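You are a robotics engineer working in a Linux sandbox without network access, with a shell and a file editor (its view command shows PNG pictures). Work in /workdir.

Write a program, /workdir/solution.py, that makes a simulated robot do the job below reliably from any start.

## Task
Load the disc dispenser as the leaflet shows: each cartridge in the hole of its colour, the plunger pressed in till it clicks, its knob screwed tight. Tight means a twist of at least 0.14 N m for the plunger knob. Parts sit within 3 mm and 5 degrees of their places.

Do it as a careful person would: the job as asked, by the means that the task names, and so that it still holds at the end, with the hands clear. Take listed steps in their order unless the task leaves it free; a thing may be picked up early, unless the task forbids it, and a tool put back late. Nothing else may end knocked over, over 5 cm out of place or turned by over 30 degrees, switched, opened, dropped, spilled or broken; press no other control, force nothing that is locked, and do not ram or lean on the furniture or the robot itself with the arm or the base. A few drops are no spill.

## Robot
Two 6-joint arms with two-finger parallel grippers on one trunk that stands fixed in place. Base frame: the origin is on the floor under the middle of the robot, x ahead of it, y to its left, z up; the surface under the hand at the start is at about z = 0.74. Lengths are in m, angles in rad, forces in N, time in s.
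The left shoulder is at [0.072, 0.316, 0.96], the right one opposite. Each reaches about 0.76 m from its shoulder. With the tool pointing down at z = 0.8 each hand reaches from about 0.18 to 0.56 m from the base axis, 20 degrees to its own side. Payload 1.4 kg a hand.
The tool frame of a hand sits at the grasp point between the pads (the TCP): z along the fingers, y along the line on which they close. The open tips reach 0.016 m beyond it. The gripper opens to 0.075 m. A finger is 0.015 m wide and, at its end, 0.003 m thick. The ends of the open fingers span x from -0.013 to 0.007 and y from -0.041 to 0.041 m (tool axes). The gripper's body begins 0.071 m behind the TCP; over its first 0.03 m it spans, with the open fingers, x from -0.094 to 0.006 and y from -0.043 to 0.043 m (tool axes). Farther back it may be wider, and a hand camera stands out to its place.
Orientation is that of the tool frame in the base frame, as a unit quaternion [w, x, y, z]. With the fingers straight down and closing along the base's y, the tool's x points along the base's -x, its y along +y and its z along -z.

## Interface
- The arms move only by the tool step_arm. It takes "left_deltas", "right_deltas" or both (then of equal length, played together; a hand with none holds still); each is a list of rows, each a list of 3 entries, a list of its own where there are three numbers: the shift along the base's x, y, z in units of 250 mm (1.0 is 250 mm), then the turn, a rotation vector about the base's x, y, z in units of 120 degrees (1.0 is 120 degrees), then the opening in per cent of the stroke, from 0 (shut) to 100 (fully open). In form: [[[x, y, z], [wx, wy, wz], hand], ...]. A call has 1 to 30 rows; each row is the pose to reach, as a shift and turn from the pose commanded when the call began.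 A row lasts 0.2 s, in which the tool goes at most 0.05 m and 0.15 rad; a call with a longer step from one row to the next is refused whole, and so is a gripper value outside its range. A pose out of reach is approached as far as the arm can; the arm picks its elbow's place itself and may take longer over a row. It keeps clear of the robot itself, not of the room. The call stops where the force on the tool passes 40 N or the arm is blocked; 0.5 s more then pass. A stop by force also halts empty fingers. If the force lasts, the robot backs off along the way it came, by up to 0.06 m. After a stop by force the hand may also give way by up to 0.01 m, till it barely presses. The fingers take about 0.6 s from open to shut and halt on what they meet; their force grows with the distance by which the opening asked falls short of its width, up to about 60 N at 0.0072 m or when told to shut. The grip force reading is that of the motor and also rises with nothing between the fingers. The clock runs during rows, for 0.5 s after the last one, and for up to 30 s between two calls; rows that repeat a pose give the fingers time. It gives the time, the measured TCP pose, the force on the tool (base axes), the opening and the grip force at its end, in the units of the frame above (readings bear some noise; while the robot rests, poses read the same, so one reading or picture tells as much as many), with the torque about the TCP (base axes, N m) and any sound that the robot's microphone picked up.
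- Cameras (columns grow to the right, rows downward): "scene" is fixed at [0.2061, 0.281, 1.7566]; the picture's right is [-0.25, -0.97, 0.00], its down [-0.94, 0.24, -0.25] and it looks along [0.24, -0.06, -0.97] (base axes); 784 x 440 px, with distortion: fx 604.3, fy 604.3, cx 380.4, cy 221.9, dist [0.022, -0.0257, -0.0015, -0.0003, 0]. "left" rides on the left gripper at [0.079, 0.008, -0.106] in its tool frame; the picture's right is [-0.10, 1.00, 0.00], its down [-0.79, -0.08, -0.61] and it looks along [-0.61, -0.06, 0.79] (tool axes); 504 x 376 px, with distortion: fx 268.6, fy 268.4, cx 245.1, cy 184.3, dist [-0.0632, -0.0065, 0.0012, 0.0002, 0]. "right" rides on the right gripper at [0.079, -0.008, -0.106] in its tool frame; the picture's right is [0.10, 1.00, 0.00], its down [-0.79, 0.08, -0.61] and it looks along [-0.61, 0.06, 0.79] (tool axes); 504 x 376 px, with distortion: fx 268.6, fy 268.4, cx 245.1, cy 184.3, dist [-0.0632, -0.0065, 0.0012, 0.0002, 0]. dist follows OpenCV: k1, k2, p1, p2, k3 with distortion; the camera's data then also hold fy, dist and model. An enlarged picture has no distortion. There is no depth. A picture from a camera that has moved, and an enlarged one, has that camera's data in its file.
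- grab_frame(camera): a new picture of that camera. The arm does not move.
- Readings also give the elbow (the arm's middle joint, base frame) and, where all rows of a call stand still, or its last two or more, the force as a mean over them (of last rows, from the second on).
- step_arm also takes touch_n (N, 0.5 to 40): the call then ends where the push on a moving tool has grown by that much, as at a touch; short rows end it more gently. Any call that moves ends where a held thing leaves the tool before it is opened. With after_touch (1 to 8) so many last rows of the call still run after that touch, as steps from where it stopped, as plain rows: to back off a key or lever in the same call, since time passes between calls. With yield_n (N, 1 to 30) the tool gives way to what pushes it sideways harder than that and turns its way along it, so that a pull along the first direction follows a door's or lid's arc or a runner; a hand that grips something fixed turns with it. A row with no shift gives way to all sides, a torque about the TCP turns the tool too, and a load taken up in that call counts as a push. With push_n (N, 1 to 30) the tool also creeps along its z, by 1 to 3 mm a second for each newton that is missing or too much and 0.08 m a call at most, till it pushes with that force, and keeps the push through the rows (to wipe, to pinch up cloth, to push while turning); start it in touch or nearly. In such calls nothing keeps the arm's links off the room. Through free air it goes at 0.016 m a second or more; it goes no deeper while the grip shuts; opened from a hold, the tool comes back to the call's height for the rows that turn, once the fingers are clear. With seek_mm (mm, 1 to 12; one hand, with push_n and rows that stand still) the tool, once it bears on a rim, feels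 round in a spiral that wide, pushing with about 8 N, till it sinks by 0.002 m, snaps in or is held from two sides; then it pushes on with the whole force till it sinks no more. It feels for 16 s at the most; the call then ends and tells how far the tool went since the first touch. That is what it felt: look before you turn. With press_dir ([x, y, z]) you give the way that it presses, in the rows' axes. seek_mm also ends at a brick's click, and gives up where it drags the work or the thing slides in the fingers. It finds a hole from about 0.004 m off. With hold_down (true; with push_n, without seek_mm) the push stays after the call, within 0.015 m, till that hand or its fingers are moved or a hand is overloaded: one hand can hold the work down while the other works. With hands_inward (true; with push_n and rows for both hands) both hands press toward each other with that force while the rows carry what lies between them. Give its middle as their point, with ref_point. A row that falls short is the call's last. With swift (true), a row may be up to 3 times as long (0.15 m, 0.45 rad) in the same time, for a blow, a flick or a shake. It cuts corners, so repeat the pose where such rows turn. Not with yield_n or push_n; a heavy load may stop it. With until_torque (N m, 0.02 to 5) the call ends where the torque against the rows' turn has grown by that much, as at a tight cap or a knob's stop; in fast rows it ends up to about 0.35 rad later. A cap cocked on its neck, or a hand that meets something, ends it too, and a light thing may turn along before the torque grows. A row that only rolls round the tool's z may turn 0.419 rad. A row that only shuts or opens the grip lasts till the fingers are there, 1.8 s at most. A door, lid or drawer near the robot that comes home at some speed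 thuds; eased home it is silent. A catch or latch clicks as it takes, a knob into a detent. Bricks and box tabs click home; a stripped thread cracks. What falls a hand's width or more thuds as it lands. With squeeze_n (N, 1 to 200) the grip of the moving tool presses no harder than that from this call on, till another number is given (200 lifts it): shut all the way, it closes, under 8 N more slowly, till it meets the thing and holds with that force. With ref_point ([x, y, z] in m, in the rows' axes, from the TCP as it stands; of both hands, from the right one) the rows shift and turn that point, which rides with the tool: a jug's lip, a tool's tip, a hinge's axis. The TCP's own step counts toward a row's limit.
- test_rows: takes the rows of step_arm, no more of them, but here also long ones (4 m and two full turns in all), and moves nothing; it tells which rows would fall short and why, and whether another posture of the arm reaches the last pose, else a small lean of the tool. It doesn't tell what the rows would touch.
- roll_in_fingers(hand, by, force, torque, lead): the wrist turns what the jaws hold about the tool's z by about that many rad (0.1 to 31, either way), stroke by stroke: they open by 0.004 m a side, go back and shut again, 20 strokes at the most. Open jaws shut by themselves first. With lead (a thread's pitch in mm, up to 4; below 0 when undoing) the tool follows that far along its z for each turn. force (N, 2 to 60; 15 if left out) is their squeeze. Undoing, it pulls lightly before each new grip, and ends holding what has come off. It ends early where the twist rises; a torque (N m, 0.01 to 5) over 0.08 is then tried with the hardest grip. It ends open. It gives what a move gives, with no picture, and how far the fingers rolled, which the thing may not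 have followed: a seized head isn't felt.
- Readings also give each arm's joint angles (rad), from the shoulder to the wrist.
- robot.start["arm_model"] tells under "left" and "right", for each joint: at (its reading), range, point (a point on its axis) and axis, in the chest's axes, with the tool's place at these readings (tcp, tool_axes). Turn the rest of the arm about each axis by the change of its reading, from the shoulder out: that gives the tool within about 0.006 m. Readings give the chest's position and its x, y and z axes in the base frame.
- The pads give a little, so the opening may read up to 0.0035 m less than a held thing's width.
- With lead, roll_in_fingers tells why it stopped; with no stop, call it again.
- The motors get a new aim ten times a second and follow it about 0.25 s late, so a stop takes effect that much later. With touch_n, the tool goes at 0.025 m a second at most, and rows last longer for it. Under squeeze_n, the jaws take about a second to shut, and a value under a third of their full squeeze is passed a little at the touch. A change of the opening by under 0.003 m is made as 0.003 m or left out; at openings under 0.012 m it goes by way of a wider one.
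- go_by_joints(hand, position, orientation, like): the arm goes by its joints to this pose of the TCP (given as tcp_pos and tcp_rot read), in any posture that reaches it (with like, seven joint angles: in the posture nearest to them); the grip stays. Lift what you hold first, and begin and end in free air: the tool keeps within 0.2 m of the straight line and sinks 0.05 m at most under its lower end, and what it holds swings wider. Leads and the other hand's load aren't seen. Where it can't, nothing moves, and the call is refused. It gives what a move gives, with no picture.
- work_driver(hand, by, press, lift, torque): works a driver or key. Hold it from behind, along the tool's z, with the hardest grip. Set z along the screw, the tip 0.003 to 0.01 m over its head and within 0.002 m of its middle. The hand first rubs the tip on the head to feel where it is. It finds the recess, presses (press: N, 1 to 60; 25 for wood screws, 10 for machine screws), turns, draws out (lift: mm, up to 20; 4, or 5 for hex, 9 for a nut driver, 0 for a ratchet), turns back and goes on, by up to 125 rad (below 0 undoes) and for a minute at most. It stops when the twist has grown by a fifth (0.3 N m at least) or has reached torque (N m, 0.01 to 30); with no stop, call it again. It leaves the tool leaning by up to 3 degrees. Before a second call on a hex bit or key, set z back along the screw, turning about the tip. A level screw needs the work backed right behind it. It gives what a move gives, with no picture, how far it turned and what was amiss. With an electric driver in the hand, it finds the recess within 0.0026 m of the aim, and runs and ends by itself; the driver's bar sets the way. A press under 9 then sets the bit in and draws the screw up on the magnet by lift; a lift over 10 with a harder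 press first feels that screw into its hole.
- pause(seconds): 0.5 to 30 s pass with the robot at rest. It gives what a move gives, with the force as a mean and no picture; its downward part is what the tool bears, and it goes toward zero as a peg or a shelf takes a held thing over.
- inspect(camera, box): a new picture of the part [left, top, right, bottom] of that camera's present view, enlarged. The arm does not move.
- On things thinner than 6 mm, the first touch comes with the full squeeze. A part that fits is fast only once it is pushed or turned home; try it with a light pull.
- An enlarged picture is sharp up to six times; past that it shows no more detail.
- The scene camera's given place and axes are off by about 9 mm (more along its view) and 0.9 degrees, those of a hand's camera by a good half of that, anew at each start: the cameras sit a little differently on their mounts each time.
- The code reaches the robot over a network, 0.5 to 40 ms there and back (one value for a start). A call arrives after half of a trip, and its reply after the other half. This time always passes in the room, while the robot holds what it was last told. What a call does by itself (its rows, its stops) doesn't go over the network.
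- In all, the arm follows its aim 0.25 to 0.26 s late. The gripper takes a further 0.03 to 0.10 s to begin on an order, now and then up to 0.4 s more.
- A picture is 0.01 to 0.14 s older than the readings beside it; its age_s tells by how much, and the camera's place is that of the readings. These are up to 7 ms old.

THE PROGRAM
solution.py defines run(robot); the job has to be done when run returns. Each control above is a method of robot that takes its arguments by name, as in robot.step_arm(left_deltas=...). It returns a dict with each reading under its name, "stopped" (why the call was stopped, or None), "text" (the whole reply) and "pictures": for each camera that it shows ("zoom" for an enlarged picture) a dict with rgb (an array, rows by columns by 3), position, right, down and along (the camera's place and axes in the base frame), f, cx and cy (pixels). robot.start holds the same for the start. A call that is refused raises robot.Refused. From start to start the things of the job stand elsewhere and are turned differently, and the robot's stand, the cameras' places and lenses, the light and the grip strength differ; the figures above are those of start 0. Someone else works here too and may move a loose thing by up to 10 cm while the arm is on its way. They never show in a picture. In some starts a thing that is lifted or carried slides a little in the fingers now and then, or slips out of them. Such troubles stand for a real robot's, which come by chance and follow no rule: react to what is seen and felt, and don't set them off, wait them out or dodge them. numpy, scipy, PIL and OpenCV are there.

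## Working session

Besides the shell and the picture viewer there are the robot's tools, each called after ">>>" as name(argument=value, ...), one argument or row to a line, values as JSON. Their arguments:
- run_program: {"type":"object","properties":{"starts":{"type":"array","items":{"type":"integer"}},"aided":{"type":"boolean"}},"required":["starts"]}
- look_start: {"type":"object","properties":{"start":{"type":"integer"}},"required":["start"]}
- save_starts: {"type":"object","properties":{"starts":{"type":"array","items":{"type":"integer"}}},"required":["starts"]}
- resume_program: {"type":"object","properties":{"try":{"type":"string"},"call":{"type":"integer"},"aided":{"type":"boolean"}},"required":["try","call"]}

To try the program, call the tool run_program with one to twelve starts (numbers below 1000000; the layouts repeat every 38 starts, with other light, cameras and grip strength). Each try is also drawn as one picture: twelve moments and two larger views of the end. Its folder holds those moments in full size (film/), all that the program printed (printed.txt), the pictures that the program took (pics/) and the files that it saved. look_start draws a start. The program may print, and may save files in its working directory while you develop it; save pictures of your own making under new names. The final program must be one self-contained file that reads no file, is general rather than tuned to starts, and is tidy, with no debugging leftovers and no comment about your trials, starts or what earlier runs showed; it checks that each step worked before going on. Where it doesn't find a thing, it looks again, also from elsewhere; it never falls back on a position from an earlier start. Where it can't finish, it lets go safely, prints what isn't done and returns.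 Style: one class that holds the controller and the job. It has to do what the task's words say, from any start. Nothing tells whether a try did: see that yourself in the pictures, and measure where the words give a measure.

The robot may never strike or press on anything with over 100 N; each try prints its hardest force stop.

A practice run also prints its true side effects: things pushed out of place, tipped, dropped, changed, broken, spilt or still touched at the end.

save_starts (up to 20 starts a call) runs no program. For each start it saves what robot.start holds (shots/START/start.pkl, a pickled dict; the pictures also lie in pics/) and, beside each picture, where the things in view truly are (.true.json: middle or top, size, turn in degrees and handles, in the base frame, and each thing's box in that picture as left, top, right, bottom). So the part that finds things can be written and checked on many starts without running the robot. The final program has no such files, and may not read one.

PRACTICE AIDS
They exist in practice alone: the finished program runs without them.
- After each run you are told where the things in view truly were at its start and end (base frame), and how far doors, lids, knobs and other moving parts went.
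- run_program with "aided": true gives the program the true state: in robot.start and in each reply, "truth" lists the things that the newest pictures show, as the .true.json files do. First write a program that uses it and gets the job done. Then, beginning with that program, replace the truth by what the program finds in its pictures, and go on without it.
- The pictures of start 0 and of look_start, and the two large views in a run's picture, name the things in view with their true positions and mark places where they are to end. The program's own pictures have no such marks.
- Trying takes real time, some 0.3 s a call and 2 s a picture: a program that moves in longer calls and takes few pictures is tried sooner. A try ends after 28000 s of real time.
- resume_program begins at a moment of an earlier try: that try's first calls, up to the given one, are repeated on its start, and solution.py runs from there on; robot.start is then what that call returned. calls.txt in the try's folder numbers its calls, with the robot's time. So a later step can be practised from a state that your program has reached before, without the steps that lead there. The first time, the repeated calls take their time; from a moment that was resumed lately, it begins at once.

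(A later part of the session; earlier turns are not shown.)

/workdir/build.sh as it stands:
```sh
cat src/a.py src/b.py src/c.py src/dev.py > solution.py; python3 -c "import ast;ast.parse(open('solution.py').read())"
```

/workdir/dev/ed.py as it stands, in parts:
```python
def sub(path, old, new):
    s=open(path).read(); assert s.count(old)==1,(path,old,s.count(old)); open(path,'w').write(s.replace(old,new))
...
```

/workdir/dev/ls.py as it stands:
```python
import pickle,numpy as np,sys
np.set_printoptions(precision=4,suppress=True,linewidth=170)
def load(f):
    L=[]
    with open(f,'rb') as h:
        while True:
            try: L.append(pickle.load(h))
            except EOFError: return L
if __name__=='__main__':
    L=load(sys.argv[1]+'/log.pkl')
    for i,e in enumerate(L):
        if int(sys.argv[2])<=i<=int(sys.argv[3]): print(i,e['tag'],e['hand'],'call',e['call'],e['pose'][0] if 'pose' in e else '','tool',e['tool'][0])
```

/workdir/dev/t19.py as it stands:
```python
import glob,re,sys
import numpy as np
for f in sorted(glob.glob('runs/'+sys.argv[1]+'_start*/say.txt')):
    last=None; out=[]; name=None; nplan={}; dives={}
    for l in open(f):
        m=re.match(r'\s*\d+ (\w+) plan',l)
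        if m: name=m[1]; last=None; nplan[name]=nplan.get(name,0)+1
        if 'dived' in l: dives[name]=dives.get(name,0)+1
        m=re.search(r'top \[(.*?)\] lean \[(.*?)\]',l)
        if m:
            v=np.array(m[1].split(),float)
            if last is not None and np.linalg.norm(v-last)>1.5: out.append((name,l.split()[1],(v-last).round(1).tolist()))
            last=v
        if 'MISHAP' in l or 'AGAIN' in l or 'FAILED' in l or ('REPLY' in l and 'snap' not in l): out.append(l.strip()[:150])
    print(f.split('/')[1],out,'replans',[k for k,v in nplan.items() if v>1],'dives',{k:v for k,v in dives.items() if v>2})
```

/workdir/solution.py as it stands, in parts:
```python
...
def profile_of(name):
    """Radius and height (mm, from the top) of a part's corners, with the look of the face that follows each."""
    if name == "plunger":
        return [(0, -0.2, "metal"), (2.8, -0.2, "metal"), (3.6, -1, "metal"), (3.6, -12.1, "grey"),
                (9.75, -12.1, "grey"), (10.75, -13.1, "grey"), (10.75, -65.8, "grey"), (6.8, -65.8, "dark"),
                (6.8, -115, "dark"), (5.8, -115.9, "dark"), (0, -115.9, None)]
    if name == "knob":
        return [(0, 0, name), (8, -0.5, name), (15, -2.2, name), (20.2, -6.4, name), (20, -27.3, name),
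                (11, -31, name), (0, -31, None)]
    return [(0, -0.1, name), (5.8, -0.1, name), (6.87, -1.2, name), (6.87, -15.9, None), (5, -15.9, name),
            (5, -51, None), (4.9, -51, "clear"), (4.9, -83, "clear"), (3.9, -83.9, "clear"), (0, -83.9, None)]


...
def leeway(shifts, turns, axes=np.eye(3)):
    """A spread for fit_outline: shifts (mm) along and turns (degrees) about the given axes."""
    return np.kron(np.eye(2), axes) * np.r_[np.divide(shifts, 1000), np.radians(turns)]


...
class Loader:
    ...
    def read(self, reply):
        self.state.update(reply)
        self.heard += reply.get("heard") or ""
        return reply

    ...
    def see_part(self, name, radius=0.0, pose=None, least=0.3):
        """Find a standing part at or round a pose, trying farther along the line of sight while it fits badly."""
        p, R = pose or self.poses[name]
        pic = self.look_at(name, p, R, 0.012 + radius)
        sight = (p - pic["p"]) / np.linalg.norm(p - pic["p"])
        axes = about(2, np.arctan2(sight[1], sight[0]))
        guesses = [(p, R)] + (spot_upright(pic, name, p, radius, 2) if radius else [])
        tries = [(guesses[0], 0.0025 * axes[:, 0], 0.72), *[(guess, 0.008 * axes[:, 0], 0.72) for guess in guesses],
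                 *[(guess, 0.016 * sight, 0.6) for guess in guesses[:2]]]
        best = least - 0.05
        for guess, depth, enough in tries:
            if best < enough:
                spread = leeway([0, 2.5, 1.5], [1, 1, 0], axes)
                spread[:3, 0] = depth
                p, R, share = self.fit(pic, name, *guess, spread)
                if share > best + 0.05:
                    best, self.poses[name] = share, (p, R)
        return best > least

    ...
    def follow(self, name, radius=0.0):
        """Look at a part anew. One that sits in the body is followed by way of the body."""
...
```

```bash
cd /workdir && sed -n 461,920p src/c.py; cat src/dev.py src/test_setdown.py
```

```text
            pics.append(self.look(self.fingertips(), 0.02))
            if len(sightings) >= 5 and self.fit_mount(pics):
                self.fit_arm(sightings)
                return

    # Planning

    def strain(self, hand, p, R):
        """0 for an easy pose, about 10 at the joints' limits or close to the wall or the robot, 1000 beyond reach."""
        q = self.angles(p, R, hand)
        spare = np.minimum(q - JOINT_LOW, JOINT_HIGH - q).min()
        outside = max(p[1], (p - R @ WRIST)[1]) - self.leftmost()
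        inside = crowding(SHOULDER[hand], *forward(SHOULDER[hand], q))
        return (10 * max(1 - spare / 0.35, 0) ** 3 + 100 * max(outside, 0) + 500 * inside
                + 1000 * (spare < 0 or inside > 0.015))

    def best_grasp(self, hand, name, p, R, pitch):
        """The cheapest way round to hold a part at a pose and to lift it: its cost and the tool's attitude."""
        points, posts = hand_points(SHAPES[name].opening), self.posts(name)
        p = np.r_[p[:2], max(p[2], TABLE + SHAPES[name].length)]
        lift = UP * min(carry_lift(name, p), 0.04 if name == "knob" else 1)
        best = 1e4, 0, None
        for swing in np.radians(sorted(range(-100, 101, 10), key=abs)):
            tool_R = attitude(bearing(self.shoulder[hand], p) + swing, pitch)
            tool_p = grasp_point(name, p, R, tool_R)
            cost = swing ** 2 + self.strain(hand, tool_p, tool_R) + 0.3 * self.strain(hand, tool_p + lift, tool_R)
            if cost < min(best[0], 300):
                tight = (1 - clearance(tool_p + points[:, :3] @ tool_R.T, posts) / points[:, 3]).max()
                sight = np.linspace(tool_p + tool_R @ self.mount[hand][0], p - np.outer([0.002, 0.02], R[:, 2]), 25)
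                hidden = (clearance(sight, posts) < 0.004).any(0).mean()
                best = min(best, (cost + hidden + 10 * max(tight, 0) ** 2 + 1000 * (tight > 0.8), swing, tool_R))
        return best[0], best[2]

    def plan(self, name):
        """The best hand and attitude to take a part with; one that also reaches the part's place, if there is any."""
        ways = []
        for hand, pitch in product(self.calibrated, np.radians(np.arange(5, 71, 5))):
            here, tool_R = self.best_grasp(hand, name, *self.poses[name], pitch)
            if here < 300:
                there = min(self.best_grasp(hand, name, *self.target(name), pitch)[0], 100)
                ways.append((here + there + 6 * (pitch - 0.4) ** 2 + 0.5 * (hand != self.hand), hand, tool_R))
        if not ways:
            raise RuntimeError(f"the {name} part is out of reach")
        self.say(name, 'plan', *[(round(float(c), 1), h, round(np.degrees(np.arccos(-R[2, 2])))) for c, h, R in [min(ways, key=lambda way: way[0])]])
        return min(ways, key=lambda way: way[0])[1:]

    def held_pitch(self):
        """The hand's pitch at which the held part is upright."""
        axis = self.held[2][:, 2]
        return np.arctan2(-axis[0], -axis[2])

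    # Taking and carrying a part

    def stand_back(self, p, R, point):
        """Go to a pose, or as far back from it at that height as gives the camera a good view of a point."""
        inward = np.r_[R[:2, 0], 0]
        back = p + inward * max((point - p) @ R[:, 0] - 0.03, 0) / (inward @ inward)
        self.move(min(np.linspace(back, p, 8), key=lambda spot: max(self.strain(self.hand, spot, R), 5)), R)

    def shift_block(self, name, shift):
        """A part in a block showed that far off its place, and so will the block and the other parts in it."""
        mates = [other for other in self.stands if (other in RINGS) == (name in RINGS)]
        standing = [other for other in mates if other not in (name, *self.placed)]
        for other in mates:
            self.stands[other][:2] += shift[:2]
        for other in standing:
            self.poses[other] = self.poses[other][0] + shift, self.poses[other][1]
        for other in standing if np.linalg.norm(shift) > 0.005 else []:
            self.see_part(other, 0.012, least=0.55)

    def hover(self, name, tool_R):
        """Look down on a part from the side from which it is to be taken; how far it is from where it was expected."""
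        self.rise()
        self.opening[self.hand] = SHAPES[name].opening
        top, R = self.poses[name]
        above = np.r_[grasp_point(name, top, R, tool_R)[:2], CLEAR]
        self.stand_back(above, tool_R, top - R[:, 2] * SHAPES[name].length / 2)
        if not self.follow(name, 0.025):
            raise RuntimeError(f"the {name} part is not where it was")
        shift = self.poses[name][0] - top
        if name in self.stands and not self.entered(name):
            self.shift_block(name, shift)
        return np.linalg.norm(shift)

    def descend(self, p, R):
        """Move the empty hand in among the things, and check that nothing held it up."""
        self.move(p, R, pace=0.02)
        if np.linalg.norm(p - self.tool()[0]) > 0.015:
            self.astray.add(self.hand)
            raise RuntimeError("something is in the hand's way")

    def approach(self, name, tool_R):
        """Go on from hovering to just over a part."""
        p = grasp_point(name, *self.poses[name], tool_R) + 0.028 * UP
        if np.linalg.norm((p - self.tool()[0])[:2]) > 0.02:
            self.move(np.r_[p[:2], max(p[2], 0.91)], tool_R)
        self.descend(p, tool_R)
        if not (self.follow(name) or self.follow(name, 0.025)):
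            raise RuntimeError(f"the {name} part is not where it was")

    def take_hold(self, name):
        (p, R), (tool_p, tool_R) = self.poses[name], self.tool()
        self.held = name, tool_R.T @ (p - tool_p) * [1, 0, 1], tool_R.T @ R

    def close_in(self, name, tool_R):
        """Bring the open fingers round a part by sight, and grip it."""
        lead = np.zeros(3)
        for attempt in range(4):
            self.descend(grasp_point(name, *self.poses[name], tool_R) + lead, tool_R)
            if not self.follow(name):
                raise RuntimeError(f"the {name} part is not between the fingers")
            miss = grasp_point(name, *self.poses[name], tool_R) - self.tool()[0]
            if np.linalg.norm(miss) < 0.0025 + 0.0005 * attempt:
                break
            lead += 0.7 * miss * (attempt > 0)
        self.take_hold(name)
        self.grip(0, SHAPES[name].squeeze)
        self.take_hold(name)  # the hand gives a little as it grips
        self.say('  gripped', attempt, (miss * 1000).round(1), self.width())

    def grasp(self, name):
        for _ in range(3):
            hand, tool_R = self.plan(name)
            self.use(hand)
            if self.hover(name, tool_R) < 0.01:
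                break
        self.approach(name, tool_R)
        self.close_in(name, tool_R)

    def let_go(self):
        name = self.held[0]
        self.poses[name], self.held = self.held_pose(), None
        self.grip(SHAPES[name].opening)

    def fetch(self, name):
        """Take a part from wherever it is and lift it clear."""
        if name not in self.poses:
            self.search([name])
        self.grasp(name)
        self.see_held()
        p, lift = self.tool()[0], carry_lift(name, self.poses[name][0])
        self.move(p + min(lift, 0.045) * UP, pace=0.012)
        self.see_held()
        self.rise(p[2] + lift)
        self.see_held(whole=True)
        self.say('  lifted', self.lean())

    def present(self, height, place=None, **options):
        """Hold the part upright, that far above its place or above another one."""
        (p, R), (tool_p, tool_R) = self.held_pose(), self.tool()
        goal_p, goal_R = place or self.target(self.held[0])
        axis = np.cross(R[:, 2], goal_R[:, 2])
        swing = turn(axis * np.arccos(min(R[:, 2] @ goal_R[:, 2], 1)) / (np.linalg.norm(axis) + 1e-9))
        self.move(goal_p + height * goal_R[:, 2] + swing @ (tool_p - p), swing @ tool_R, **options)

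    def bring(self):
        """Carry the held part over its place; False if the arm can't reach there with the part as it is held."""
        name = self.held[0]
        for _ in range(4):
            p, R = self.target(name)
            cost, tool_R = self.best_grasp(self.hand, name, p, R, self.held_pitch())
            if cost >= 100:
                return False
            above = p + carry_lift(name, p) * UP - tool_R @ self.held[1]
            self.stand_back(above, tool_R, self.poses["body"][0])
            self.see_held(whole=True)
            if not self.see_body(0.03):
                self.find_body()
            if np.linalg.norm(self.target(name)[0] - p) < 0.025:
                break
        self.present(carry_lift(name, p) - 0.005)
        self.say('  over', self.lean())
        return True

    def set_down(self):
        """Stand the held part on a free spot of the table, from which it can be taken anew."""
        name, ways = self.held[0], []
        posts = self.posts(name)
        for x, y in product(np.arange(0.35, 0.56, 0.05), np.arange(-0.3, 0.31, 0.05)):
            p = np.array([x, y, TABLE + SHAPES[name].length])
            room = (np.linalg.norm(posts[:, :2] - p[:2], axis=1) - posts[:, 2]).min()
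            if room > 0.06:
                cost, tool_R = self.best_grasp(self.hand, name, p, np.eye(3), self.held_pitch())
                far = max(np.linalg.norm(p - SHOULDER[hand]) for hand in self.calibrated)
                if cost < 300:
                    ways.append((cost + 20 * far - 20 * min(room, 0.12), p, tool_R))
        if not ways:
            raise RuntimeError(f"there is no spot to put the {name} part down")
        _, p, tool_R = min(ways, key=lambda way: way[0])
        self.say('  set down at', p)
        self.move(p + carry_lift(name, p) * UP - tool_R @ self.held[1], tool_R)
        for height, pace in [(0.03, 0.02), (0.01, 0.01), (-0.004, 0.004)]:
            self.see_held(whole=True)
            self.present(height, (p, np.eye(3)), pace=pace, learn=height > 0)
            self.say('    down', self.held_pose()[0], self.lean())
        self.press(0)
        self.let_go()
        self.stands.pop(name, None)
        self.rise(pace=0.015)

    # Putting a part in

    def mouth_error(self):
        """From the held part's lower end to the mouth of its hole, as a fresh look shows it."""
        name, shape = self.held[0], SHAPES[self.held[0]]
        if not (self.see_held() and self.see_body()):
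            raise RuntimeError(f"the {name} part and its place are not both in sight")
        (p, R), (goal_p, goal_R) = self.held_pose(), self.target(name)
        return goal_p + (shape.mouth - shape.length) * goal_R[:, 2] - p + shape.length * R[:, 2]

    def end_levers(self):
        """How the held part's lower end follows each motor."""
        p, R = self.held_pose()
        return self.levers(self.motors(), p - R[:, 2] * SHAPES[self.held[0]].length)

    def line_up(self, beyond):
        """Trim the wrist till sinking the shoulder alone would take the part's end through the mouth; its error then.

        The aim lies that much beyond the mouth as the camera sees it, since distance is what the camera tells worst.
        """
        sight = (self.poses["body"][0] - self.camera()["p"]) * [1, 1, 0]
        for trims in range(10):
            error, levers = self.mouth_error() + beyond * sight / np.linalg.norm(sight), self.end_levers()
            wrist = np.linalg.solve(levers[:, [1, 3, 4]], error)[1:]
            trim = levers[:, 3:5] @ wrist
            self.say('    trim', trims, (error * 1000).round(1), (trim * 1000).round(1), self.lean())
            if np.linalg.norm(trim[:2]) < 0.001 + 0.0001 * max(trims - 4, 0):
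                return error
            if min(-error[2], trim[2] - error[2]) < 0.0025 or -error[2] > 0.016:
                self.present(SHAPES[self.held[0]].mouth + 0.008, pace=0.006)
            else:
                self.nudge(np.r_[0, 0, 0, wrist, 0])
        return None

    def enter(self):
        """Bring the held part's lower end into its hole, or onto the stud; False if it stays on the rim."""
        name, mouth = self.held[0], SHAPES[self.held[0]].mouth
        self.present(mouth + 0.017, pace=0.015)
        self.mouth_error()
        for beyond in np.array([0.3, 1, -1, 2.3, -2.3, 0, 3.6, -3.6]) / 1000:
            self.present(mouth + 0.007, pace=0.006)
            error = self.line_up(beyond)
            for depth in [] if error is None else [0.008, 0.012, 0.015]:
                self.nudge(np.r_[0, (error[2] - depth) / self.end_levers()[2, 1], 0, 0, 0, 0], learn=False)
                error = self.mouth_error()
                self.say('  dived', beyond * 1000, depth * 1000, (error * 1000).round(1), self.lean())
                if np.linalg.norm(error[:2]) > abs(beyond) + 0.003 or (depth > 0.01 and error[2] < 0.001):
                    break
                if error[2] > (0.003 if name == "knob" else 0.0045):
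                    return True
            self.move(self.tool()[0] + 0.012 * UP, pace=0.006)
        self.present(mouth + 0.017, pace=0.015)
        return False

    def sink(self, height, enough):
        """Lower the held part in its hole, and check that the hand got there."""
        name = self.held[0]
        for extra in (0, 0.003, 0.007):
            if self.height(name) > enough:
                self.present(height - extra, pace=0.007, learn=False)
                self.see_body()
                self.say('  sunk', round(self.height(name) * 1000, 1), self.lean())
        if self.height(name) > enough + 0.008:
            raise RuntimeError(f"the {name} part sticks in its hole")

    def see_in_place(self, name, height):
        """Draw the hand back and look, from other sides if need be, whether a part sits in the body."""
        self.rise(min(self.tool()[0][2] + 0.035, CLEAR), pace=0.015)
        for swing in (None, 0, 0.8, -0.8):
            if swing is not None and self.view(self.poses["body"][0], swing) and not self.see_body(0.03):
                self.find_body()
            if self.see_seated(name, height):
                self.say('  placed', round(self.height(name) * 1000, 1))
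                return True
        return False

    def seat_cartridge(self, name):
        self.sink(0.025, 0.033)
        self.sink(-0.003, 0.002)
        self.let_go()
        return self.see_in_place(name, 0) and self.height(name) < 0.002

    def seat_plunger(self):
        """Press the plunger in, harder and harder, till it clicks."""
        self.sink(0.027, 0.034)
        self.sink(0.008, 0.014)
        for force in range(6, 34, 3):
            if "snap" in self.heard:
                break
            with suppress(RuntimeError):  # a hard push may count as a blocked arm
                self.press(force)
        self.say('  pressed', force - 3, self.heard)
        self.press(0)
        self.let_go()
        return self.see_in_place("plunger", 0) and self.height("plunger") < (0.002 if "snap" in self.heard else 0.0003)

    # Screwing the knob

    def stroke_plan(self):
        """The hand, its attitude at the start of a stroke, and the stroke's angle."""
        place, ways = self.target("knob"), []
        for hand, pitch in product(self.calibrated, np.radians(np.arange(15, 66, 5))):
            yaws = bearing(self.shoulder[hand], place[0]) + np.arange(-1.3, 1.31, 0.05)
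            tools = {yaw: attitude(yaw, pitch) for yaw in yaws}
            free = [yaw for yaw, R in tools.items() if self.strain(hand, grasp_point("knob", *place, R), R) < 3]
            if len(free) > 6:
                cost = 2 * pitch ** 2 - np.ptp(free) + 0.3 * (hand != self.hand)
                ways.append((cost, hand, tools[max(free)], np.ptp(free)))
        if not ways:
            raise RuntimeError("the knob can't be turned where it is")
        return min(ways, key=lambda way: way[0])[1:]

    def twist_knob(self, angle, push):
        """Turn the held knob clockwise till it is tight or takes the body along; whether it is tight, and the push.

        The push holds the body on the table. It is harder, and the steps are shorter, once the knob is seating.
        """
        heading, moment, twist = self.poses["body"][1], self.hand + "_moment", 0
        self.press(push)
        self.moments = [push]
        while angle > 0.03:
            step = min(0.21 if push == RUNNING and twist < FRICTION else 0.07, angle)
            self.swivel(self.held_pose()[0], -step, step / (2 * np.pi) * LEAD, push)
            angle -= step
            twist = self.state[moment][2]
            self.moments.append(twist)
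            if twist > FRICTION:
                twist = np.mean([twist] + [self.read(self.robot.pause(seconds=0.5))[moment][2] for _ in range(3)])
                self.moments.append((float(twist.round(2)),))
            dragged = self.see_body() and rotvec(heading @ self.poses["body"][1].T)[2] > 0.05
            self.moments.append('%.1f' % np.degrees(rotvec(heading @ self.poses["body"][1].T)[2]))
            if dragged or twist > TIGHT:
                return twist > TIGHT - 0.1 * (push == HOLDING), HOLDING
            if push == RUNNING and twist > FRICTION + 0.02:
                push = SEATING
                self.press(push)
        return False, push if twist > FRICTION else RUNNING

    def screw_knob(self):
        """Screw the knob down stroke by stroke; whether it ends tight and seated."""
        if self.held:
            self.press(0)
            self.let_go()
            if not (self.see_in_place("knob", 0.005) and self.entered("knob")):
                return False
        hand, tool_R, angle = self.stroke_plan()
        self.say('strokes', hand, round(angle, 2), np.degrees(np.arccos(-tool_R[2, 2])).round())
        self.use(hand)
        self.hover("knob", tool_R)
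        self.approach("knob", tool_R)
        push = RUNNING
        for _ in range(int(40 / angle) + 1):
            p, R = self.target("knob")
            self.poses["knob"] = p + 0.002 * UP, R
            self.close_in("knob", tool_R)
            self.say('  body', self.poses["body"][0], np.degrees(rotvec(level(self.poses["body"][1]))[2]).round(1))
            tight, push = self.twist_knob(angle, push)
            self.say('  stroke', self.moments, 'call', self.robot.n)
            self.press(0)
            self.let_go()
            if tight:
                return self.see_in_place("knob", 0) and self.height("knob") < 0.0025
            self.swivel(self.target("knob")[0], rotvec(tool_R @ self.tool()[1].T)[2])
        return False

    # The whole job

    def prepare(self):
        """Park both hands, calibrate them on the body, and find the parts."""
        for self.hand in SIDE:
            self.park()
        self.find_body()
        for hand in sorted(set(SIDE) - set(self.calibrated), key=lambda hand: hand != self.hand):
            self.use(hand)
            self.calibrate()
        if not self.calibrated:
            raise RuntimeError("the dispenser's body was not seen well enough")
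        self.search(ORDER)
        self.ready = True

    def install(self, name):
        """One attempt at getting a part into its place; whether it is there and fast."""
        if not self.entered(name):
            if not self.held:
                self.fetch(name)
            if not (self.bring() and self.enter()):
                self.set_down()
                return False
        if name == "knob":
            return self.screw_knob()
        if not self.held:
            self.grasp(name)
        return self.seat_plunger() if name == "plunger" else self.seat_cartridge(name)

    def recover(self, name):
        """After a mishap, bring the hand clear and, if the part isn't in it, look for the part anew."""
        if self.held and (self.entered(name) or self.width() < 0.0065):
            self.press(0)
            self.let_go()
        if self.held:
            self.rise(self.tool()[0][2] + carry_lift(name, self.held_pose()[0]), pace=0.015)
            if self.see_held(whole=True):
                return
            self.set_down()
        self.grip(max(self.opening[self.hand], SHAPES[name].opening))
        if name in self.poses and np.linalg.norm((self.poses[name][0] - self.poses["body"][0])[:2]) < 0.07:
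            heights = [max(self.height(name), 0), 0.002] if self.entered(name) else [0.002]
            if any(self.see_in_place(name, height) for height in heights):
                return
        self.find_body()
        self.search([other for other in ORDER[ORDER.index(name):] if other == name or other in RINGS])

    def persist(self, name):
        """Try to get a part into its place, again and again; the first one also gets the robot ready."""
        reason = "it would not go home"
        self.heard = ""
        for attempt in range(8):
            try:
                if not self.ready:
                    self.prepare()
                elif attempt:
                    self.recover(name)
                if self.install(name):
                    return
                self.say('  AGAIN', name)
            except (RuntimeError, self.robot.Refused) as mishap:
                self.say('  MISHAP', mishap, 'call', self.robot.n)
                reason = mishap
        raise RuntimeError(f"the {name} part could not be put in place: {reason}")

    def withdraw(self):
        """Leave what is held in its hole or on the table, and take the hand out of the way."""
        if self.held and self.entered(self.held[0]):
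            self.let_go()
        elif self.held:
            self.rise(self.tool()[0][2] + carry_lift(self.held[0], self.held_pose()[0]))
            self.set_down()
        self.park()

    def load(self):
        try:
            for name in ORDER:
                self.persist(name)
                self.placed.append(name)
        except (RuntimeError, LookupError, ValueError) as trouble:
            print("Not done:", ", ".join(ORDER[len(self.placed):]), "-", trouble)
            self.say('FAILED', repr(trouble), __import__('traceback').format_exc())
        try:
            self.withdraw()
        except (RuntimeError, self.robot.Refused) as trouble:
            print("The hand could not be taken clear:", trouble)




import pickle, time
np.set_printoptions(precision=4, suppress=True, linewidth=170)
class Tap:
    def __init__(self, robot, say):
        self.r, self.start, self.Refused, self.n, self.say = robot, robot.start, robot.Refused, 0, say
    def __getattr__(self, name):
        def call(**kw):
            r = getattr(self.r, name)(**kw); self.n += 1
            if name != 'inspect':
                with open('texts.txt', 'a') as f: f.write('## %d %s %s\n%s\n' % (self.n, name, {k: (len(v) if k.endswith('deltas') else v) for k, v in kw.items()}, r['text']))
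            odd = {k: v for k, v in r.items() if v and not k.startswith(('left', 'right', 'chest', 'clock', 'text', 'pictures', 'truth')) and 'times' not in k and not k.startswith(('stops so far', 'stopped in', 'head pan'))}
            if odd: self.say('    REPLY', self.n, odd)
            return r
        return call
class Dev(Loader):
    def __init__(self, robot):
        self.count = 0
        super().__init__(Tap(robot, self.say))
    def say(self, *a):
        with open('say.txt', 'a') as f: print('%4.0f' % self.state['clock'], *a, file=f)
    def dump(self, e, pic):
        e.update(jpg=cv2.imencode('.jpg', np.clip(pic['image'], 0, 255).astype(np.uint8), [1, 92])[1], tool=self.tool(), width=self.width(), held=self.held, call=self.robot.n, hand=self.hand, **{k: pic[k] for k in ('p', 'R', 'f', 'centre')})
        with open('log.pkl', 'ab') as f: pickle.dump(e, f)
        self.count += 1
    def note(self, name, pic, hidden, result):
        p, R, q = result
        self.dump(dict(tag='%s %.2f t%.0f' % (name, q, self.state['clock']), name=name, uv=outline_lines(pic, name, p, R, hidden)[0].astype(np.float32), pose=(p, R), q=q), pic)
        return result
    def wide(self, pic):
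        self.dump(dict(tag='wide t%.0f' % self.state['clock'], name='wide', uv=np.zeros((0, 2))), pic); self.say('    wide #%d' % (self.count - 1))
    def lean(self):
        p, R = self.held_pose()
        return 'top %s lean %s #%d' % ((self.held[1] * 1000).round(1), np.degrees(R[:2, 2]).round(1), self.count - 1)
def run(robot):
    t = time.time(); x = Dev(robot); x.load()
    x.say('end', 'real %.0f cpu %.0f' % (time.time() - t, time.process_time()), {h: ((x.bias[h] * 1000).round(), (x.drag[h] * 1000).round()) for h in SIDE})
class Dev(Dev):
    done = set()
    def bring(self):
        name = self.held[0]
        if name in ('green', 'purple', 'plunger', 'knob') and name not in self.done:
            self.done.add(name); return False
        return super().bring()
```

```bash
cd /workdir && cat dev/ed.py && cat dev/sum.sh && cat dev/t24.py | head -50 && grep -n "follow(\|see_part(" src/c.py
```

```text
def sub(path, old, new):
    s=open(path).read(); assert s.count(old)==1,(path,old,s.count(old)); open(path,'w').write(s.replace(old,new))
def between(path, a, b, new):
    s=open(path).read(); i=s.index(a); j=s.index(b,i) if b else len(s); open(path,'w').write(s[:i]+new+s[j:])
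A,B,C='src/a.py','src/b.py','src/c.py'
python3 dev/t19.py $1 | sed 's/stopped in row//g; s/the commanded pose is now the measured one//g'; cat runs/$1_start*/printed.txt
for s in runs/$1_start*; do grep -E "stroke \[" $s/say.txt | tail -1 | sed "s/'//g" | awk -v s=${s##*start} '{print s, $3, substr($0, length($0)-70)}'; done
import sys,glob; sys.path.insert(0,'dev')
from ls import load
exec(open('final_solution.py').read())
old=profile_of
def mkp(z,r=20):
    def f(name):
        if name!='knob': return old(name)
        return [(0,0,name),(8,-0.5,name),(15,-2.2,name),(20.2,-6.4,name),(r,z,name),(0,z,None)]
    return f
variants={'old':old,'27.3':mkp(-27.3),'26.5':mkp(-26.5),'28':mkp(-28)}
rows=[]
for run in sorted(glob.glob('runs/0[23][890]_start*'))[-36:]:
    L=load(run+'/log.pkl'); seen=set()
    for e in L:
        if e['name']!='knob' or e['q']<0.3 or e['call'] in seen or e['held'] is not None: continue
        p,R=e['pose']; sight=p-e['p']; d=np.linalg.norm(sight)
        if d>0.19 or p[2]>0.8: continue
        seen.add(e['call'])
        el=np.degrees(np.arcsin(-(sight[2]-0.029)/d))
        im=cv2.imdecode(e['jpg'],1).astype(np.float32); pic=dict(image=im,label=classify(im),**{k:e[k] for k in('p','R','f','centre')})
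        tp,tR=e['tool']; gap=e['width']/2-0.0006
        def hidden(points):
            s=pic['p']-points; s/=np.linalg.norm(s,axis=1,keepdims=True)
            lines=points[:,None]+s[:,None]*np.arange(0.002,0.13,0.005)[:,None]
            x,y,z=np.moveaxis((lines-tp)@tR,-1,0)
            return ((x<0.008)&(x>z-0.026)&(z<0.017)&(abs(y)>gap)&(abs(y)<gap+0.007-0.2*z)).any(1)
        ax=about(2,np.arctan2(sight[1],sight[0])); r=[run[-3:],el,d]
        for k,f in variants.items():
            profile_of=f
            p1,R1,q=fit_outline(pic,'knob',p,np.eye(3),leeway([5,2,1.5],[1,1,0],ax),hidden)
            r+=[q,(p1-p)@ax[:,0]*1000]
        rows.append(r)
A=np.array(rows,float); np.save('dev/t24.npy',A)
for lo,hi in [(0,15),(15,20),(20,25),(25,30),(30,35),(35,45),(45,70)]:
    m=(A[:,1]>=lo)&(A[:,1]<hi)
    if m.any(): print(lo,hi,m.sum(),A[m,3:].mean(0).round(2),A[m,4::2].std(0).round(1))
print(A[A[:,0]==128].round(2))
263:    def see_part(self, name, radius=0.0, pose=None, least=0.3):
293:    def follow(self, name, radius=0.0):
296:            return self.see_part(name, radius)
367:                if self.see_part(name, 0.012, (p, R), least) and within_reach(self.poses[name][0]):
529:            self.see_part(other, 0.012, least=0.55)
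538:        if not self.follow(name, 0.025):
558:        if not (self.follow(name) or self.follow(name, 0.025)):
570:            if not self.follow(name):
```

```bash
cd /workdir && python3 - <<'E'
exec(open('dev/ed.py').read())
sub(B,'''        return [(0, 0, name), (8, -0.5, name), (15, -2.2, name), (20.2, -6.4, name), (20, -27.3, name),
                (11, -31, name), (0, -31, None)]
''','''        return [(0, 0, name), (8, -0.5, name), (15, -2.2, name), (20.2, -6.4, name), (20, -27.3, name),
                (0, -27.3, None)]
''')
sub(C,'''            if best < enough:
                spread = leeway([0, 2.5''','''            if best < (enough if radius else least):
                spread = leeway([0, 2.5''')
sub(C,'''if not (self.follow(name) or self.follow(name, 0.025)):''','''if not (self.follow(name, 0.005) or self.follow(name, 0.025)):''')
E
sh build.sh; cat src/test_setdown.py >> solution.py; tail -12 solution.py
```

```text
        p, R = self.held_pose()
        return 'top %s lean %s #%d' % ((self.held[1] * 1000).round(1), np.degrees(R[:2, 2]).round(1), self.count - 1)
def run(robot):
    t = time.time(); x = Dev(robot); x.load()
    x.say('end', 'real %.0f cpu %.0f' % (time.time() - t, time.process_time()), {h: ((x.bias[h] * 1000).round(), (x.drag[h] * 1000).round()) for h in SIDE})
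class Dev(Dev):
    done = set()
    def bring(self):
        name = self.held[0]
        if name in ('green', 'purple', 'plunger', 'knob') and name not in self.done:
            self.done.add(name); return False
        return super().bring()
```

>>> run_program(
  starts=[37,128,14],
)

```text
start 37: the program ran to its end; ended at 1126 s after 985 calls; force stops 0; side effects: none; picture: runs/031_start37/film.png
truly, at the start (base frame, m): dispenser body middle [0.476, -0.02, 0.782], turned 88.0 degrees; disc cartridge middle [0.556, 0.237, 0.787], turned -78.0 degrees; disc cartridge middle [0.502, 0.271, 0.787], turned -78.0 degrees; disc cartridge middle [0.566, 0.193, 0.787], turned -78.0 degrees; disc cartridge middle [0.522, 0.183, 0.787], turned -78.0 degrees; disc cartridge middle [0.546, 0.281, 0.787], turned -78.0 degrees; disc cartridge middle [0.512, 0.227, 0.787], turned -78.0 degrees; dispenser plunger middle [0.603, -0.164, 0.803], turned -89.0 degrees; plunger knob middle [0.465, -0.302, 0.755], turned -161.0 degrees
truly, at the end (base frame, m): dispenser body middle [0.473, -0.017, 0.782], turned 83.0 degrees; disc cartridge middle [0.461, 0.013, 0.812], turned -113.0 degrees; disc cartridge middle [0.441, -0.013, 0.812], turned -120.0 degrees; disc cartridge middle [0.453, -0.043, 0.812], turned -114.0 degrees; disc cartridge middle [0.486, -0.048, 0.812], turned -88.0 degrees; disc cartridge middle [0.506, -0.022, 0.812], turned -116.0 degrees; disc cartridge middle [0.494, 0.008, 0.812], turned -109.0 degrees; dispenser plunger middle [0.473, -0.017, 0.833], turned -75.0 degrees; plunger knob middle [0.473, -0.017, 0.895], turned -131.0 degrees; cartridge block middle [0.534, 0.232, 0.757], turned -78.0 degrees

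start 128: the program ran to its end; ended at 1108 s after 970 calls; force stops 0; side effects: none; picture: runs/031_start128/film.png
truly, at the start (base frame, m): dispenser body middle [0.49, -0.118, 0.782], turned -93.0 degrees; disc cartridge middle [0.464, 0.051, 0.787], turned -96.0 degrees; disc cartridge middle [0.424, 0.1, 0.787], turned -96.0 degrees; disc cartridge middle [0.459, 0.006, 0.787], turned -96.0 degrees; disc cartridge middle [0.414, 0.011, 0.787], turned -96.0 degrees; disc cartridge middle [0.468, 0.095, 0.787], turned -96.0 degrees; disc cartridge middle [0.419, 0.056, 0.787], turned -96.0 degrees; dispenser plunger middle [0.494, -0.251, 0.803], turned -75.0 degrees; plunger knob middle [0.579, 0.016, 0.755], turned -124.0 degrees; cartridge block middle [0.441, 0.053, 0.757], turned -96.0 degrees; plunger block middle [0.494, -0.251, 0.76], turned -75.0 degrees
truly, at the end (base frame, m): dispenser body middle [0.489, -0.116, 0.782], turned -95.0 degrees; disc cartridge middle [0.502, -0.146, 0.812], turned -121.0 degrees; disc cartridge middle [0.521, -0.119, 0.812], turned -126.0 degrees; disc cartridge middle [0.507, -0.089, 0.812], turned -113.0 degrees; disc cartridge middle [0.475, -0.086, 0.812], turned -113.0 degrees; disc cartridge middle [0.456, -0.113, 0.812], turned -118.0 degrees; disc cartridge middle [0.469, -0.143, 0.812], turned -123.0 degrees; dispenser plunger middle [0.489, -0.116, 0.833], turned -59.0 degrees; plunger knob middle [0.489, -0.116, 0.895], turned -152.0 degrees; plunger block middle [0.494, -0.251, 0.76], turned -75.0 degrees; cartridge block middle [0.441, 0.053, 0.757], turned -96.0 degrees

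start 14: the program ran to its end; ended at 1026 s after 897 calls; force stops 0; side effects: none; picture: runs/031_start14/film.png
truly, at the start (base frame, m): dispenser body middle [0.49, -0.118, 0.782], turned -93.0 degrees; disc cartridge middle [0.464, 0.05, 0.787], turned -96.0 degrees; disc cartridge middle [0.424, 0.1, 0.787], turned -96.0 degrees; disc cartridge middle [0.459, 0.006, 0.787], turned -96.0 degrees; disc cartridge middle [0.414, 0.011, 0.787], turned -96.0 degrees; disc cartridge middle [0.469, 0.095, 0.787], turned -96.0 degrees; disc cartridge middle [0.419, 0.055, 0.787], turned -96.0 degrees; dispenser plunger middle [0.494, -0.251, 0.803], turned -75.0 degrees; plunger knob middle [0.579, 0.015, 0.755], turned -124.0 degrees; cartridge block middle [0.441, 0.053, 0.757], turned -96.0 degrees; plunger block middle [0.494, -0.251, 0.76], turned -75.0 degrees
truly, at the end (base frame, m): dispenser body middle [0.489, -0.117, 0.782], turned -95.0 degrees; disc cartridge middle [0.503, -0.147, 0.812], turned -120.0 degrees; disc cartridge middle [0.522, -0.12, 0.812], turned -126.0 degrees; disc cartridge middle [0.507, -0.09, 0.812], turned -111.0 degrees; disc cartridge middle [0.475, -0.087, 0.812], turned -112.0 degrees; disc cartridge middle [0.456, -0.114, 0.812], turned -118.0 degrees; disc cartridge middle [0.47, -0.144, 0.812], turned -122.0 degrees; dispenser plunger middle [0.489, -0.117, 0.833], turned -60.0 degrees; plunger knob middle [0.489, -0.117, 0.895], turned -148.0 degrees; plunger block middle [0.494, -0.251, 0.76], turned -75.0 degrees; cartridge block middle [0.441, 0.053, 0.757], turned -96.0 degrees
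```

```bash
cd /workdir && sh dev/sum.sh 031; for s in 37 128 14; do echo == $s; grep -c dived runs/031_start$s/say.txt; grep -A60 "knob plan" runs/031_start$s/say.txt | grep -E "plan|gripped|dived|set down|placed" | head -20; done
```

```text
031_start128 ['123   AGAIN green', '286   AGAIN purple', '456   AGAIN plunger', ('knob', 'down', [1.0, 0.1, 1.3]), '552   AGAIN knob', '572   MISHAP the knob part is not where it was call 515'] replans ['green', 'purple', 'plunger', 'knob'] dives {}
031_start14 ['114   AGAIN green', '272   AGAIN purple', '438   AGAIN plunger', '537   AGAIN knob'] replans ['green', 'purple', 'plunger', 'knob'] dives {}
031_start37 ['123   AGAIN green', '299   AGAIN purple', '485   AGAIN plunger', '606   AGAIN knob'] replans ['green', 'purple', 'plunger', 'knob'] dives {}
128 [9, .0, 0.31, (0.3,), 0.1, 0.28, (0.25,), 0.1, 0.58, (0.53,), 0.2] call 964
14 [9, 0, 0.24, (0.24,), 0.0, 0.25, (0.26,), 0.0, 0.51, (0.49,), 0.2] call 891
37 [15, 2, 0.27, (0.22,), 0.2, 0.25, (0.19,), 0.4, 0.55, (0.43,), 0.6] call 979
== 37
8
 569 knob plan (0.5, 'right', 25)
 584   gripped 0 [ 0.5 -0.5  0.5] 0.0388
 589   set down at [ 0.45  -0.15   0.771]
 610 knob plan (0.6, 'right', 25)
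 622   gripped 0 [-0.9 -0.2 -1.2] 0.0388
 643   dived 0.3 8.0 [-0.1  0.1  5.4] top [-5.7  0.2 -6.2] lean [-0.5 -0.2] #544
 648   placed 5.4
 660   gripped 0 [ 0.7 -0.6  1.9] 0.0391
 698   gripped 1 [ 0.7  1.1 -1.1] 0.0386
 736   gripped 0 [0.  1.8 1.5] 0.0386
 772   gripped 0 [ 0.7  1.4 -0.6] 0.0388
 812   gripped 1 [ 1.4 -0.7  1.7] 0.0388
 851   gripped 1 [-1.4  0.3 -1.6] 0.0386
 889   gripped 1 [-0.3 -0.4  0.2] 0.0385
 930   gripped 1 [ 0.1 -0.7  0.3] 0.0385
 968   gripped 1 [ 0.3 -1.1  1.3] 0.0386
1007   gripped 0 [-0.1  1.7  1. ] 0.0389
1045   gripped 1 [-0.9  1.4  2.4] 0.0391
1086   gripped 1 [0.7 0.5 1.7] 0.0385
1121   placed 0.5
== 128
8
 507 knob plan (2.8, 'left', 40)
 528   gripped 0 [1.  0.5 0.7] 0.0384
 534   set down at [0.35  0.15  0.771]
 557 knob plan (1.0, 'right', 25)
 588 knob plan (1.6, 'right', 40)
 607   gripped 0 [0.6 0.1 1.4] 0.0388
 627   dived 0.3 8.0 [0.1 0.3 5.6] top [-10.3   0.1  -6.6] lean [0.  0.1] #471
 632   placed 5.4
 646   gripped 1 [ 0.6 -0.4  0.8] 0.0388
 684   gripped 1 [-1.1  2.1 -1.5] 0.0388
 725   gripped 2 [ 1.8 -1.2 -0.2] 0.0384
 766   gripped 2 [ 1.  -0.7 -0.1] 0.0388
 805   gripped 1 [-0.9  1.   0.6] 0.0388
 850   gripped 3 [ 0.3 -2.1 -2. ] 0.0388
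 891   gripped 0 [-1.2  1.2  1.5] 0.0388
 928   gripped 0 [-2.   0.6  0. ] 0.0388
 967   gripped 1 [-0.5  2.6  0.2] 0.0391
1006   gripped 1 [-0.9  2.4  0.6] 0.0388
1049   gripped 3 [ 1.  -2.1  0.4] 0.0384
1103   placed 0.4
== 14
8
 490 knob plan (2.6, 'left', 40)
 513   gripped 1 [-1.2  0.2 -0.7] 0.0386
 519   set down at [0.35  0.15  0.771]
 542 knob plan (1.0, 'right', 25)
 561   gripped 0 [-0.3 -0.1  0.8] 0.0386
 584   dived 0.3 8.0 [-0.3 -0.1  5.7] top [-3.2  0.1 -0.8] lean [-0.5 -0.2] #396
 588   placed 5.3
 600   gripped 0 [-0.2  0.   1.4] 0.0386
 637   gripped 0 [-1.3  1.4 -0.8] 0.0389
 676   gripped 1 [-0.6  2.   1.5] 0.0389
 714   gripped 1 [0.1 0.  0.9] 0.0386
 750   gripped 0 [-1.1  0.1  0.4] 0.0386
 790   gripped 2 [ 0.9 -0.4 -0.1] 0.0386
 832   gripped 3 [-0.   0.4  0.6] 0.0389
 871   gripped 1 [0.  0.1 0.9] 0.0389
 907   gripped 0 [-0.6  0.6  0.2] 0.0386
 945   gripped 1 [-0.5  1.2 -0.8] 0.0386
 982   gripped 0 [-0.7  1.5  0.4] 0.0389
1021   placed 0.5
```

View /workdir/runs/031_start37/film.png

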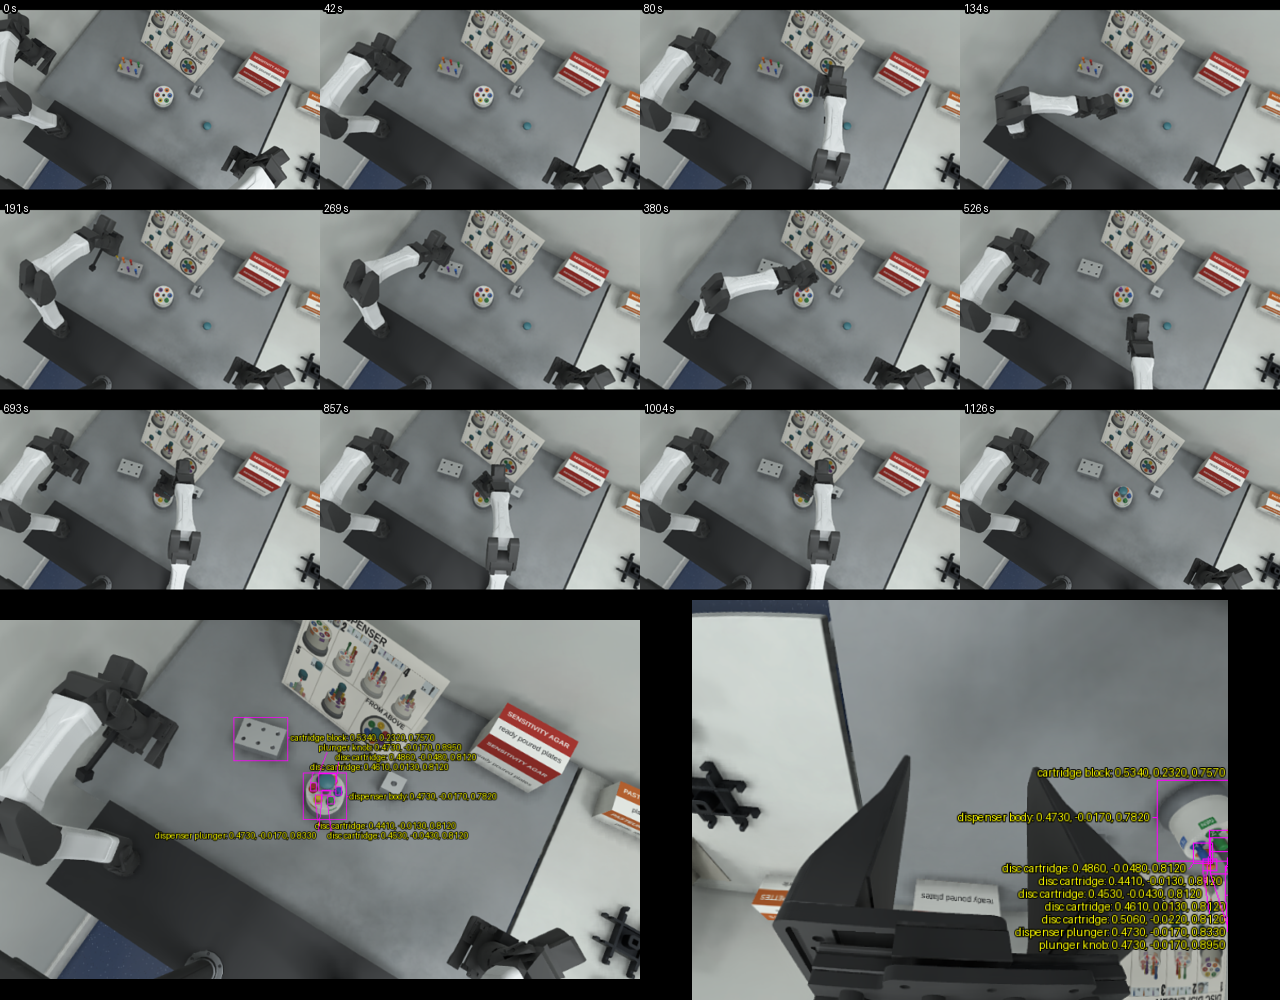

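```bash
cd /workdir && awk '$1>=528 && $1<=610' runs/031_start128/say.txt; python3 dev/ls.py runs/031_start128 425 465
```

```text
 528   gripped 0 [1.  0.5 0.7] 0.0384
 534   lifted top [-8.6 -0.1 -7.5] lean [1.  0.9] #422
 534   set down at [0.35  0.15  0.771]
 541     down [0.3495 0.1486 0.7984] top [-7.6  0.  -6.2] lean [ 0.6 -0.2] #424
 543     down [0.3482 0.151  0.778 ] top [-7.6  0.1 -6.1] lean [ 0.7 -0.1] #426
 546     down [0.354  0.1475 0.7702] top [-7.6  0.1 -6.1] lean [-0.9  0.7] #428
 552   AGAIN knob
 557     wide #430
 557 knob plan (1.0, 'right', 25)
 572   MISHAP the knob part is not where it was call 515
 588     wide #444
 588 knob plan (1.6, 'right', 40)
 607   gripped 0 [0.6 0.1 1.4] 0.0388
425 knob 0.60 t541 left call 497 [0.3496 0.1486 0.7983] tool [0.3479 0.1503 0.7889]
426 knob 0.64 t541 left call 497 [0.35  0.148 0.798] tool [0.3479 0.1503 0.7889]
427 knob 0.58 t543 left call 499 [0.3481 0.151  0.778 ] tool [0.3465 0.1527 0.7686]
428 knob 0.64 t543 left call 499 [0.3487 0.1504 0.7776] tool [0.3465 0.1527 0.7686]
429 body 0.82 t554 left call 505 [ 0.49   -0.1196  0.8221] tool [0.3524 0.1507 0.9391]
430 wide t557 left call 507  tool [0.2662 0.1896 0.969 ]
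431 knob 0.92 t557 left call 508 [0.354  0.1484 0.7696] tool [0.2662 0.1896 0.969 ]
432 knob 0.87 t565 right call 511 [0.3562 0.1551 0.7742] tool [0.321  0.1036 0.9419]
433 knob 0.07 t572 right call 514 [0.3562 0.1542 0.7728] tool [0.3542 0.1525 0.794 ]
434 knob 0.07 t572 right call 514 [0.3552 0.1531 0.7737] tool [0.3542 0.1525 0.794 ]
435 knob 0.07 t572 right call 514 [0.3588 0.1597 0.7701] tool [0.3542 0.1525 0.794 ]
436 knob 0.07 t572 right call 515 [0.3558 0.1545 0.7734] tool [0.3542 0.1525 0.794 ]
437 knob 0.07 t572 right call 515 [0.3556 0.1543 0.7735] tool [0.3542 0.1525 0.794 ]
438 knob 0.13 t572 right call 515 [0.3835 0.1708 0.7754] tool [0.3542 0.1525 0.794 ]
439 knob 0.12 t572 right call 515 [0.367  0.1702 0.7602] tool [0.3542 0.1525 0.794 ]
440 knob 0.08 t572 right call 515 [0.377  0.1644 0.7846] tool [0.3542 0.1525 0.794 ]
441 body 0.00 t574 right call 517 [ 0.49   -0.1196  0.8221] tool [0.3542 0.1525 0.794 ]
442 body 0.00 t574 right call 517 [ 0.49   -0.1196  0.8221] tool [0.3542 0.1525 0.794 ]
443 body 0.90 t581 right call 521 [ 0.4945 -0.1172  0.824 ] tool [ 0.4142 -0.1508  0.9569]
444 wide t588 left call 524  tool [0.2688 0.194  0.9737]
445 knob 0.93 t588 left call 525 [0.4117 0.1894 0.7698] tool [0.2688 0.194  0.9737]
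446 knob 0.88 t596 right call 528 [0.4163 0.1943 0.7748] tool [0.34   0.0925 0.9382]
447 knob 0.72 t603 right call 531 [0.4158 0.1944 0.7766] tool [0.4139 0.1925 0.7927]
448 knob 0.74 t603 right call 531 [0.4157 0.1942 0.7767] tool [0.4139 0.1925 0.7927]
449 knob 0.59 t603 right call 531 [0.416  0.1948 0.7763] tool [0.4139 0.1925 0.7927]
450 knob 0.52 t605 right call 533 [0.4149 0.1931 0.7758] tool [0.4121 0.1901 0.7641]
451 knob 0.53 t607 right call 535 [0.4145 0.1935 0.7763] tool [0.4123 0.1904 0.7643]
452 knob 0.53 t607 right call 535 [0.4146 0.1935 0.7762] tool [0.4123 0.1904 0.7643]
453 knob 0.59 t610 right call 537 [0.4132 0.1917 0.8131] tool [0.411  0.1886 0.8012]
454 knob 0.59 t610 right call 537 [0.4133 0.1919 0.813 ] tool [0.411  0.1886 0.8012]
455 knob 0.66 t613 right call 539 [0.4125 0.1907 0.931 ] tool [0.4101 0.1873 0.9192]
456 knob 0.66 t613 right call 539 [0.4128 0.1911 0.9307] tool [0.4101 0.1873 0.9192]
457 knob 0.63 t617 right call 541 [ 0.4594 -0.133   0.9366] tool [ 0.4557 -0.1347  0.9247]
458 knob 0.65 t617 right call 541 [ 0.4597 -0.1329  0.9364] tool [ 0.4557 -0.1347  0.9247]
459 body 0.97 t617 right call 542 [ 0.4939 -0.1178  0.8256] tool [ 0.4557 -0.1347  0.9247]
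460 knob 0.66 t621 right call 545 [ 0.4934 -0.1185  0.937 ] tool [ 0.4894 -0.1203  0.9253]
461 knob 0.66 t621 right call 545 [ 0.4936 -0.1184  0.9369] tool [ 0.4894 -0.1203  0.9253]
462 body 0.95 t621 right call 546 [ 0.4938 -0.1171  0.8258] tool [ 0.4894 -0.1203  0.9253]
463 knob 0.62 t623 right call 548 [ 0.4938 -0.1159  0.9284] tool [ 0.4899 -0.1177  0.9167]
464 knob 0.63 t623 right call 548 [ 0.4941 -0.1157  0.9282] tool [ 0.4899 -0.1177  0.9167]
465 body 0.86 t623 right call 549 [ 0.493  -0.115   0.8262] tool [ 0.4899 -0.1177  0.9167]
```

```bash
cd /workdir && sh build.sh && cp -r src src_v8 && tail -3 solution.py
```

```text
def run(robot):
    t = time.time(); x = Dev(robot); x.load()
    x.say('end', 'real %.0f cpu %.0f' % (time.time() - t, time.process_time()), {h: ((x.bias[h] * 1000).round(), (x.drag[h] * 1000).round()) for h in SIDE})
```

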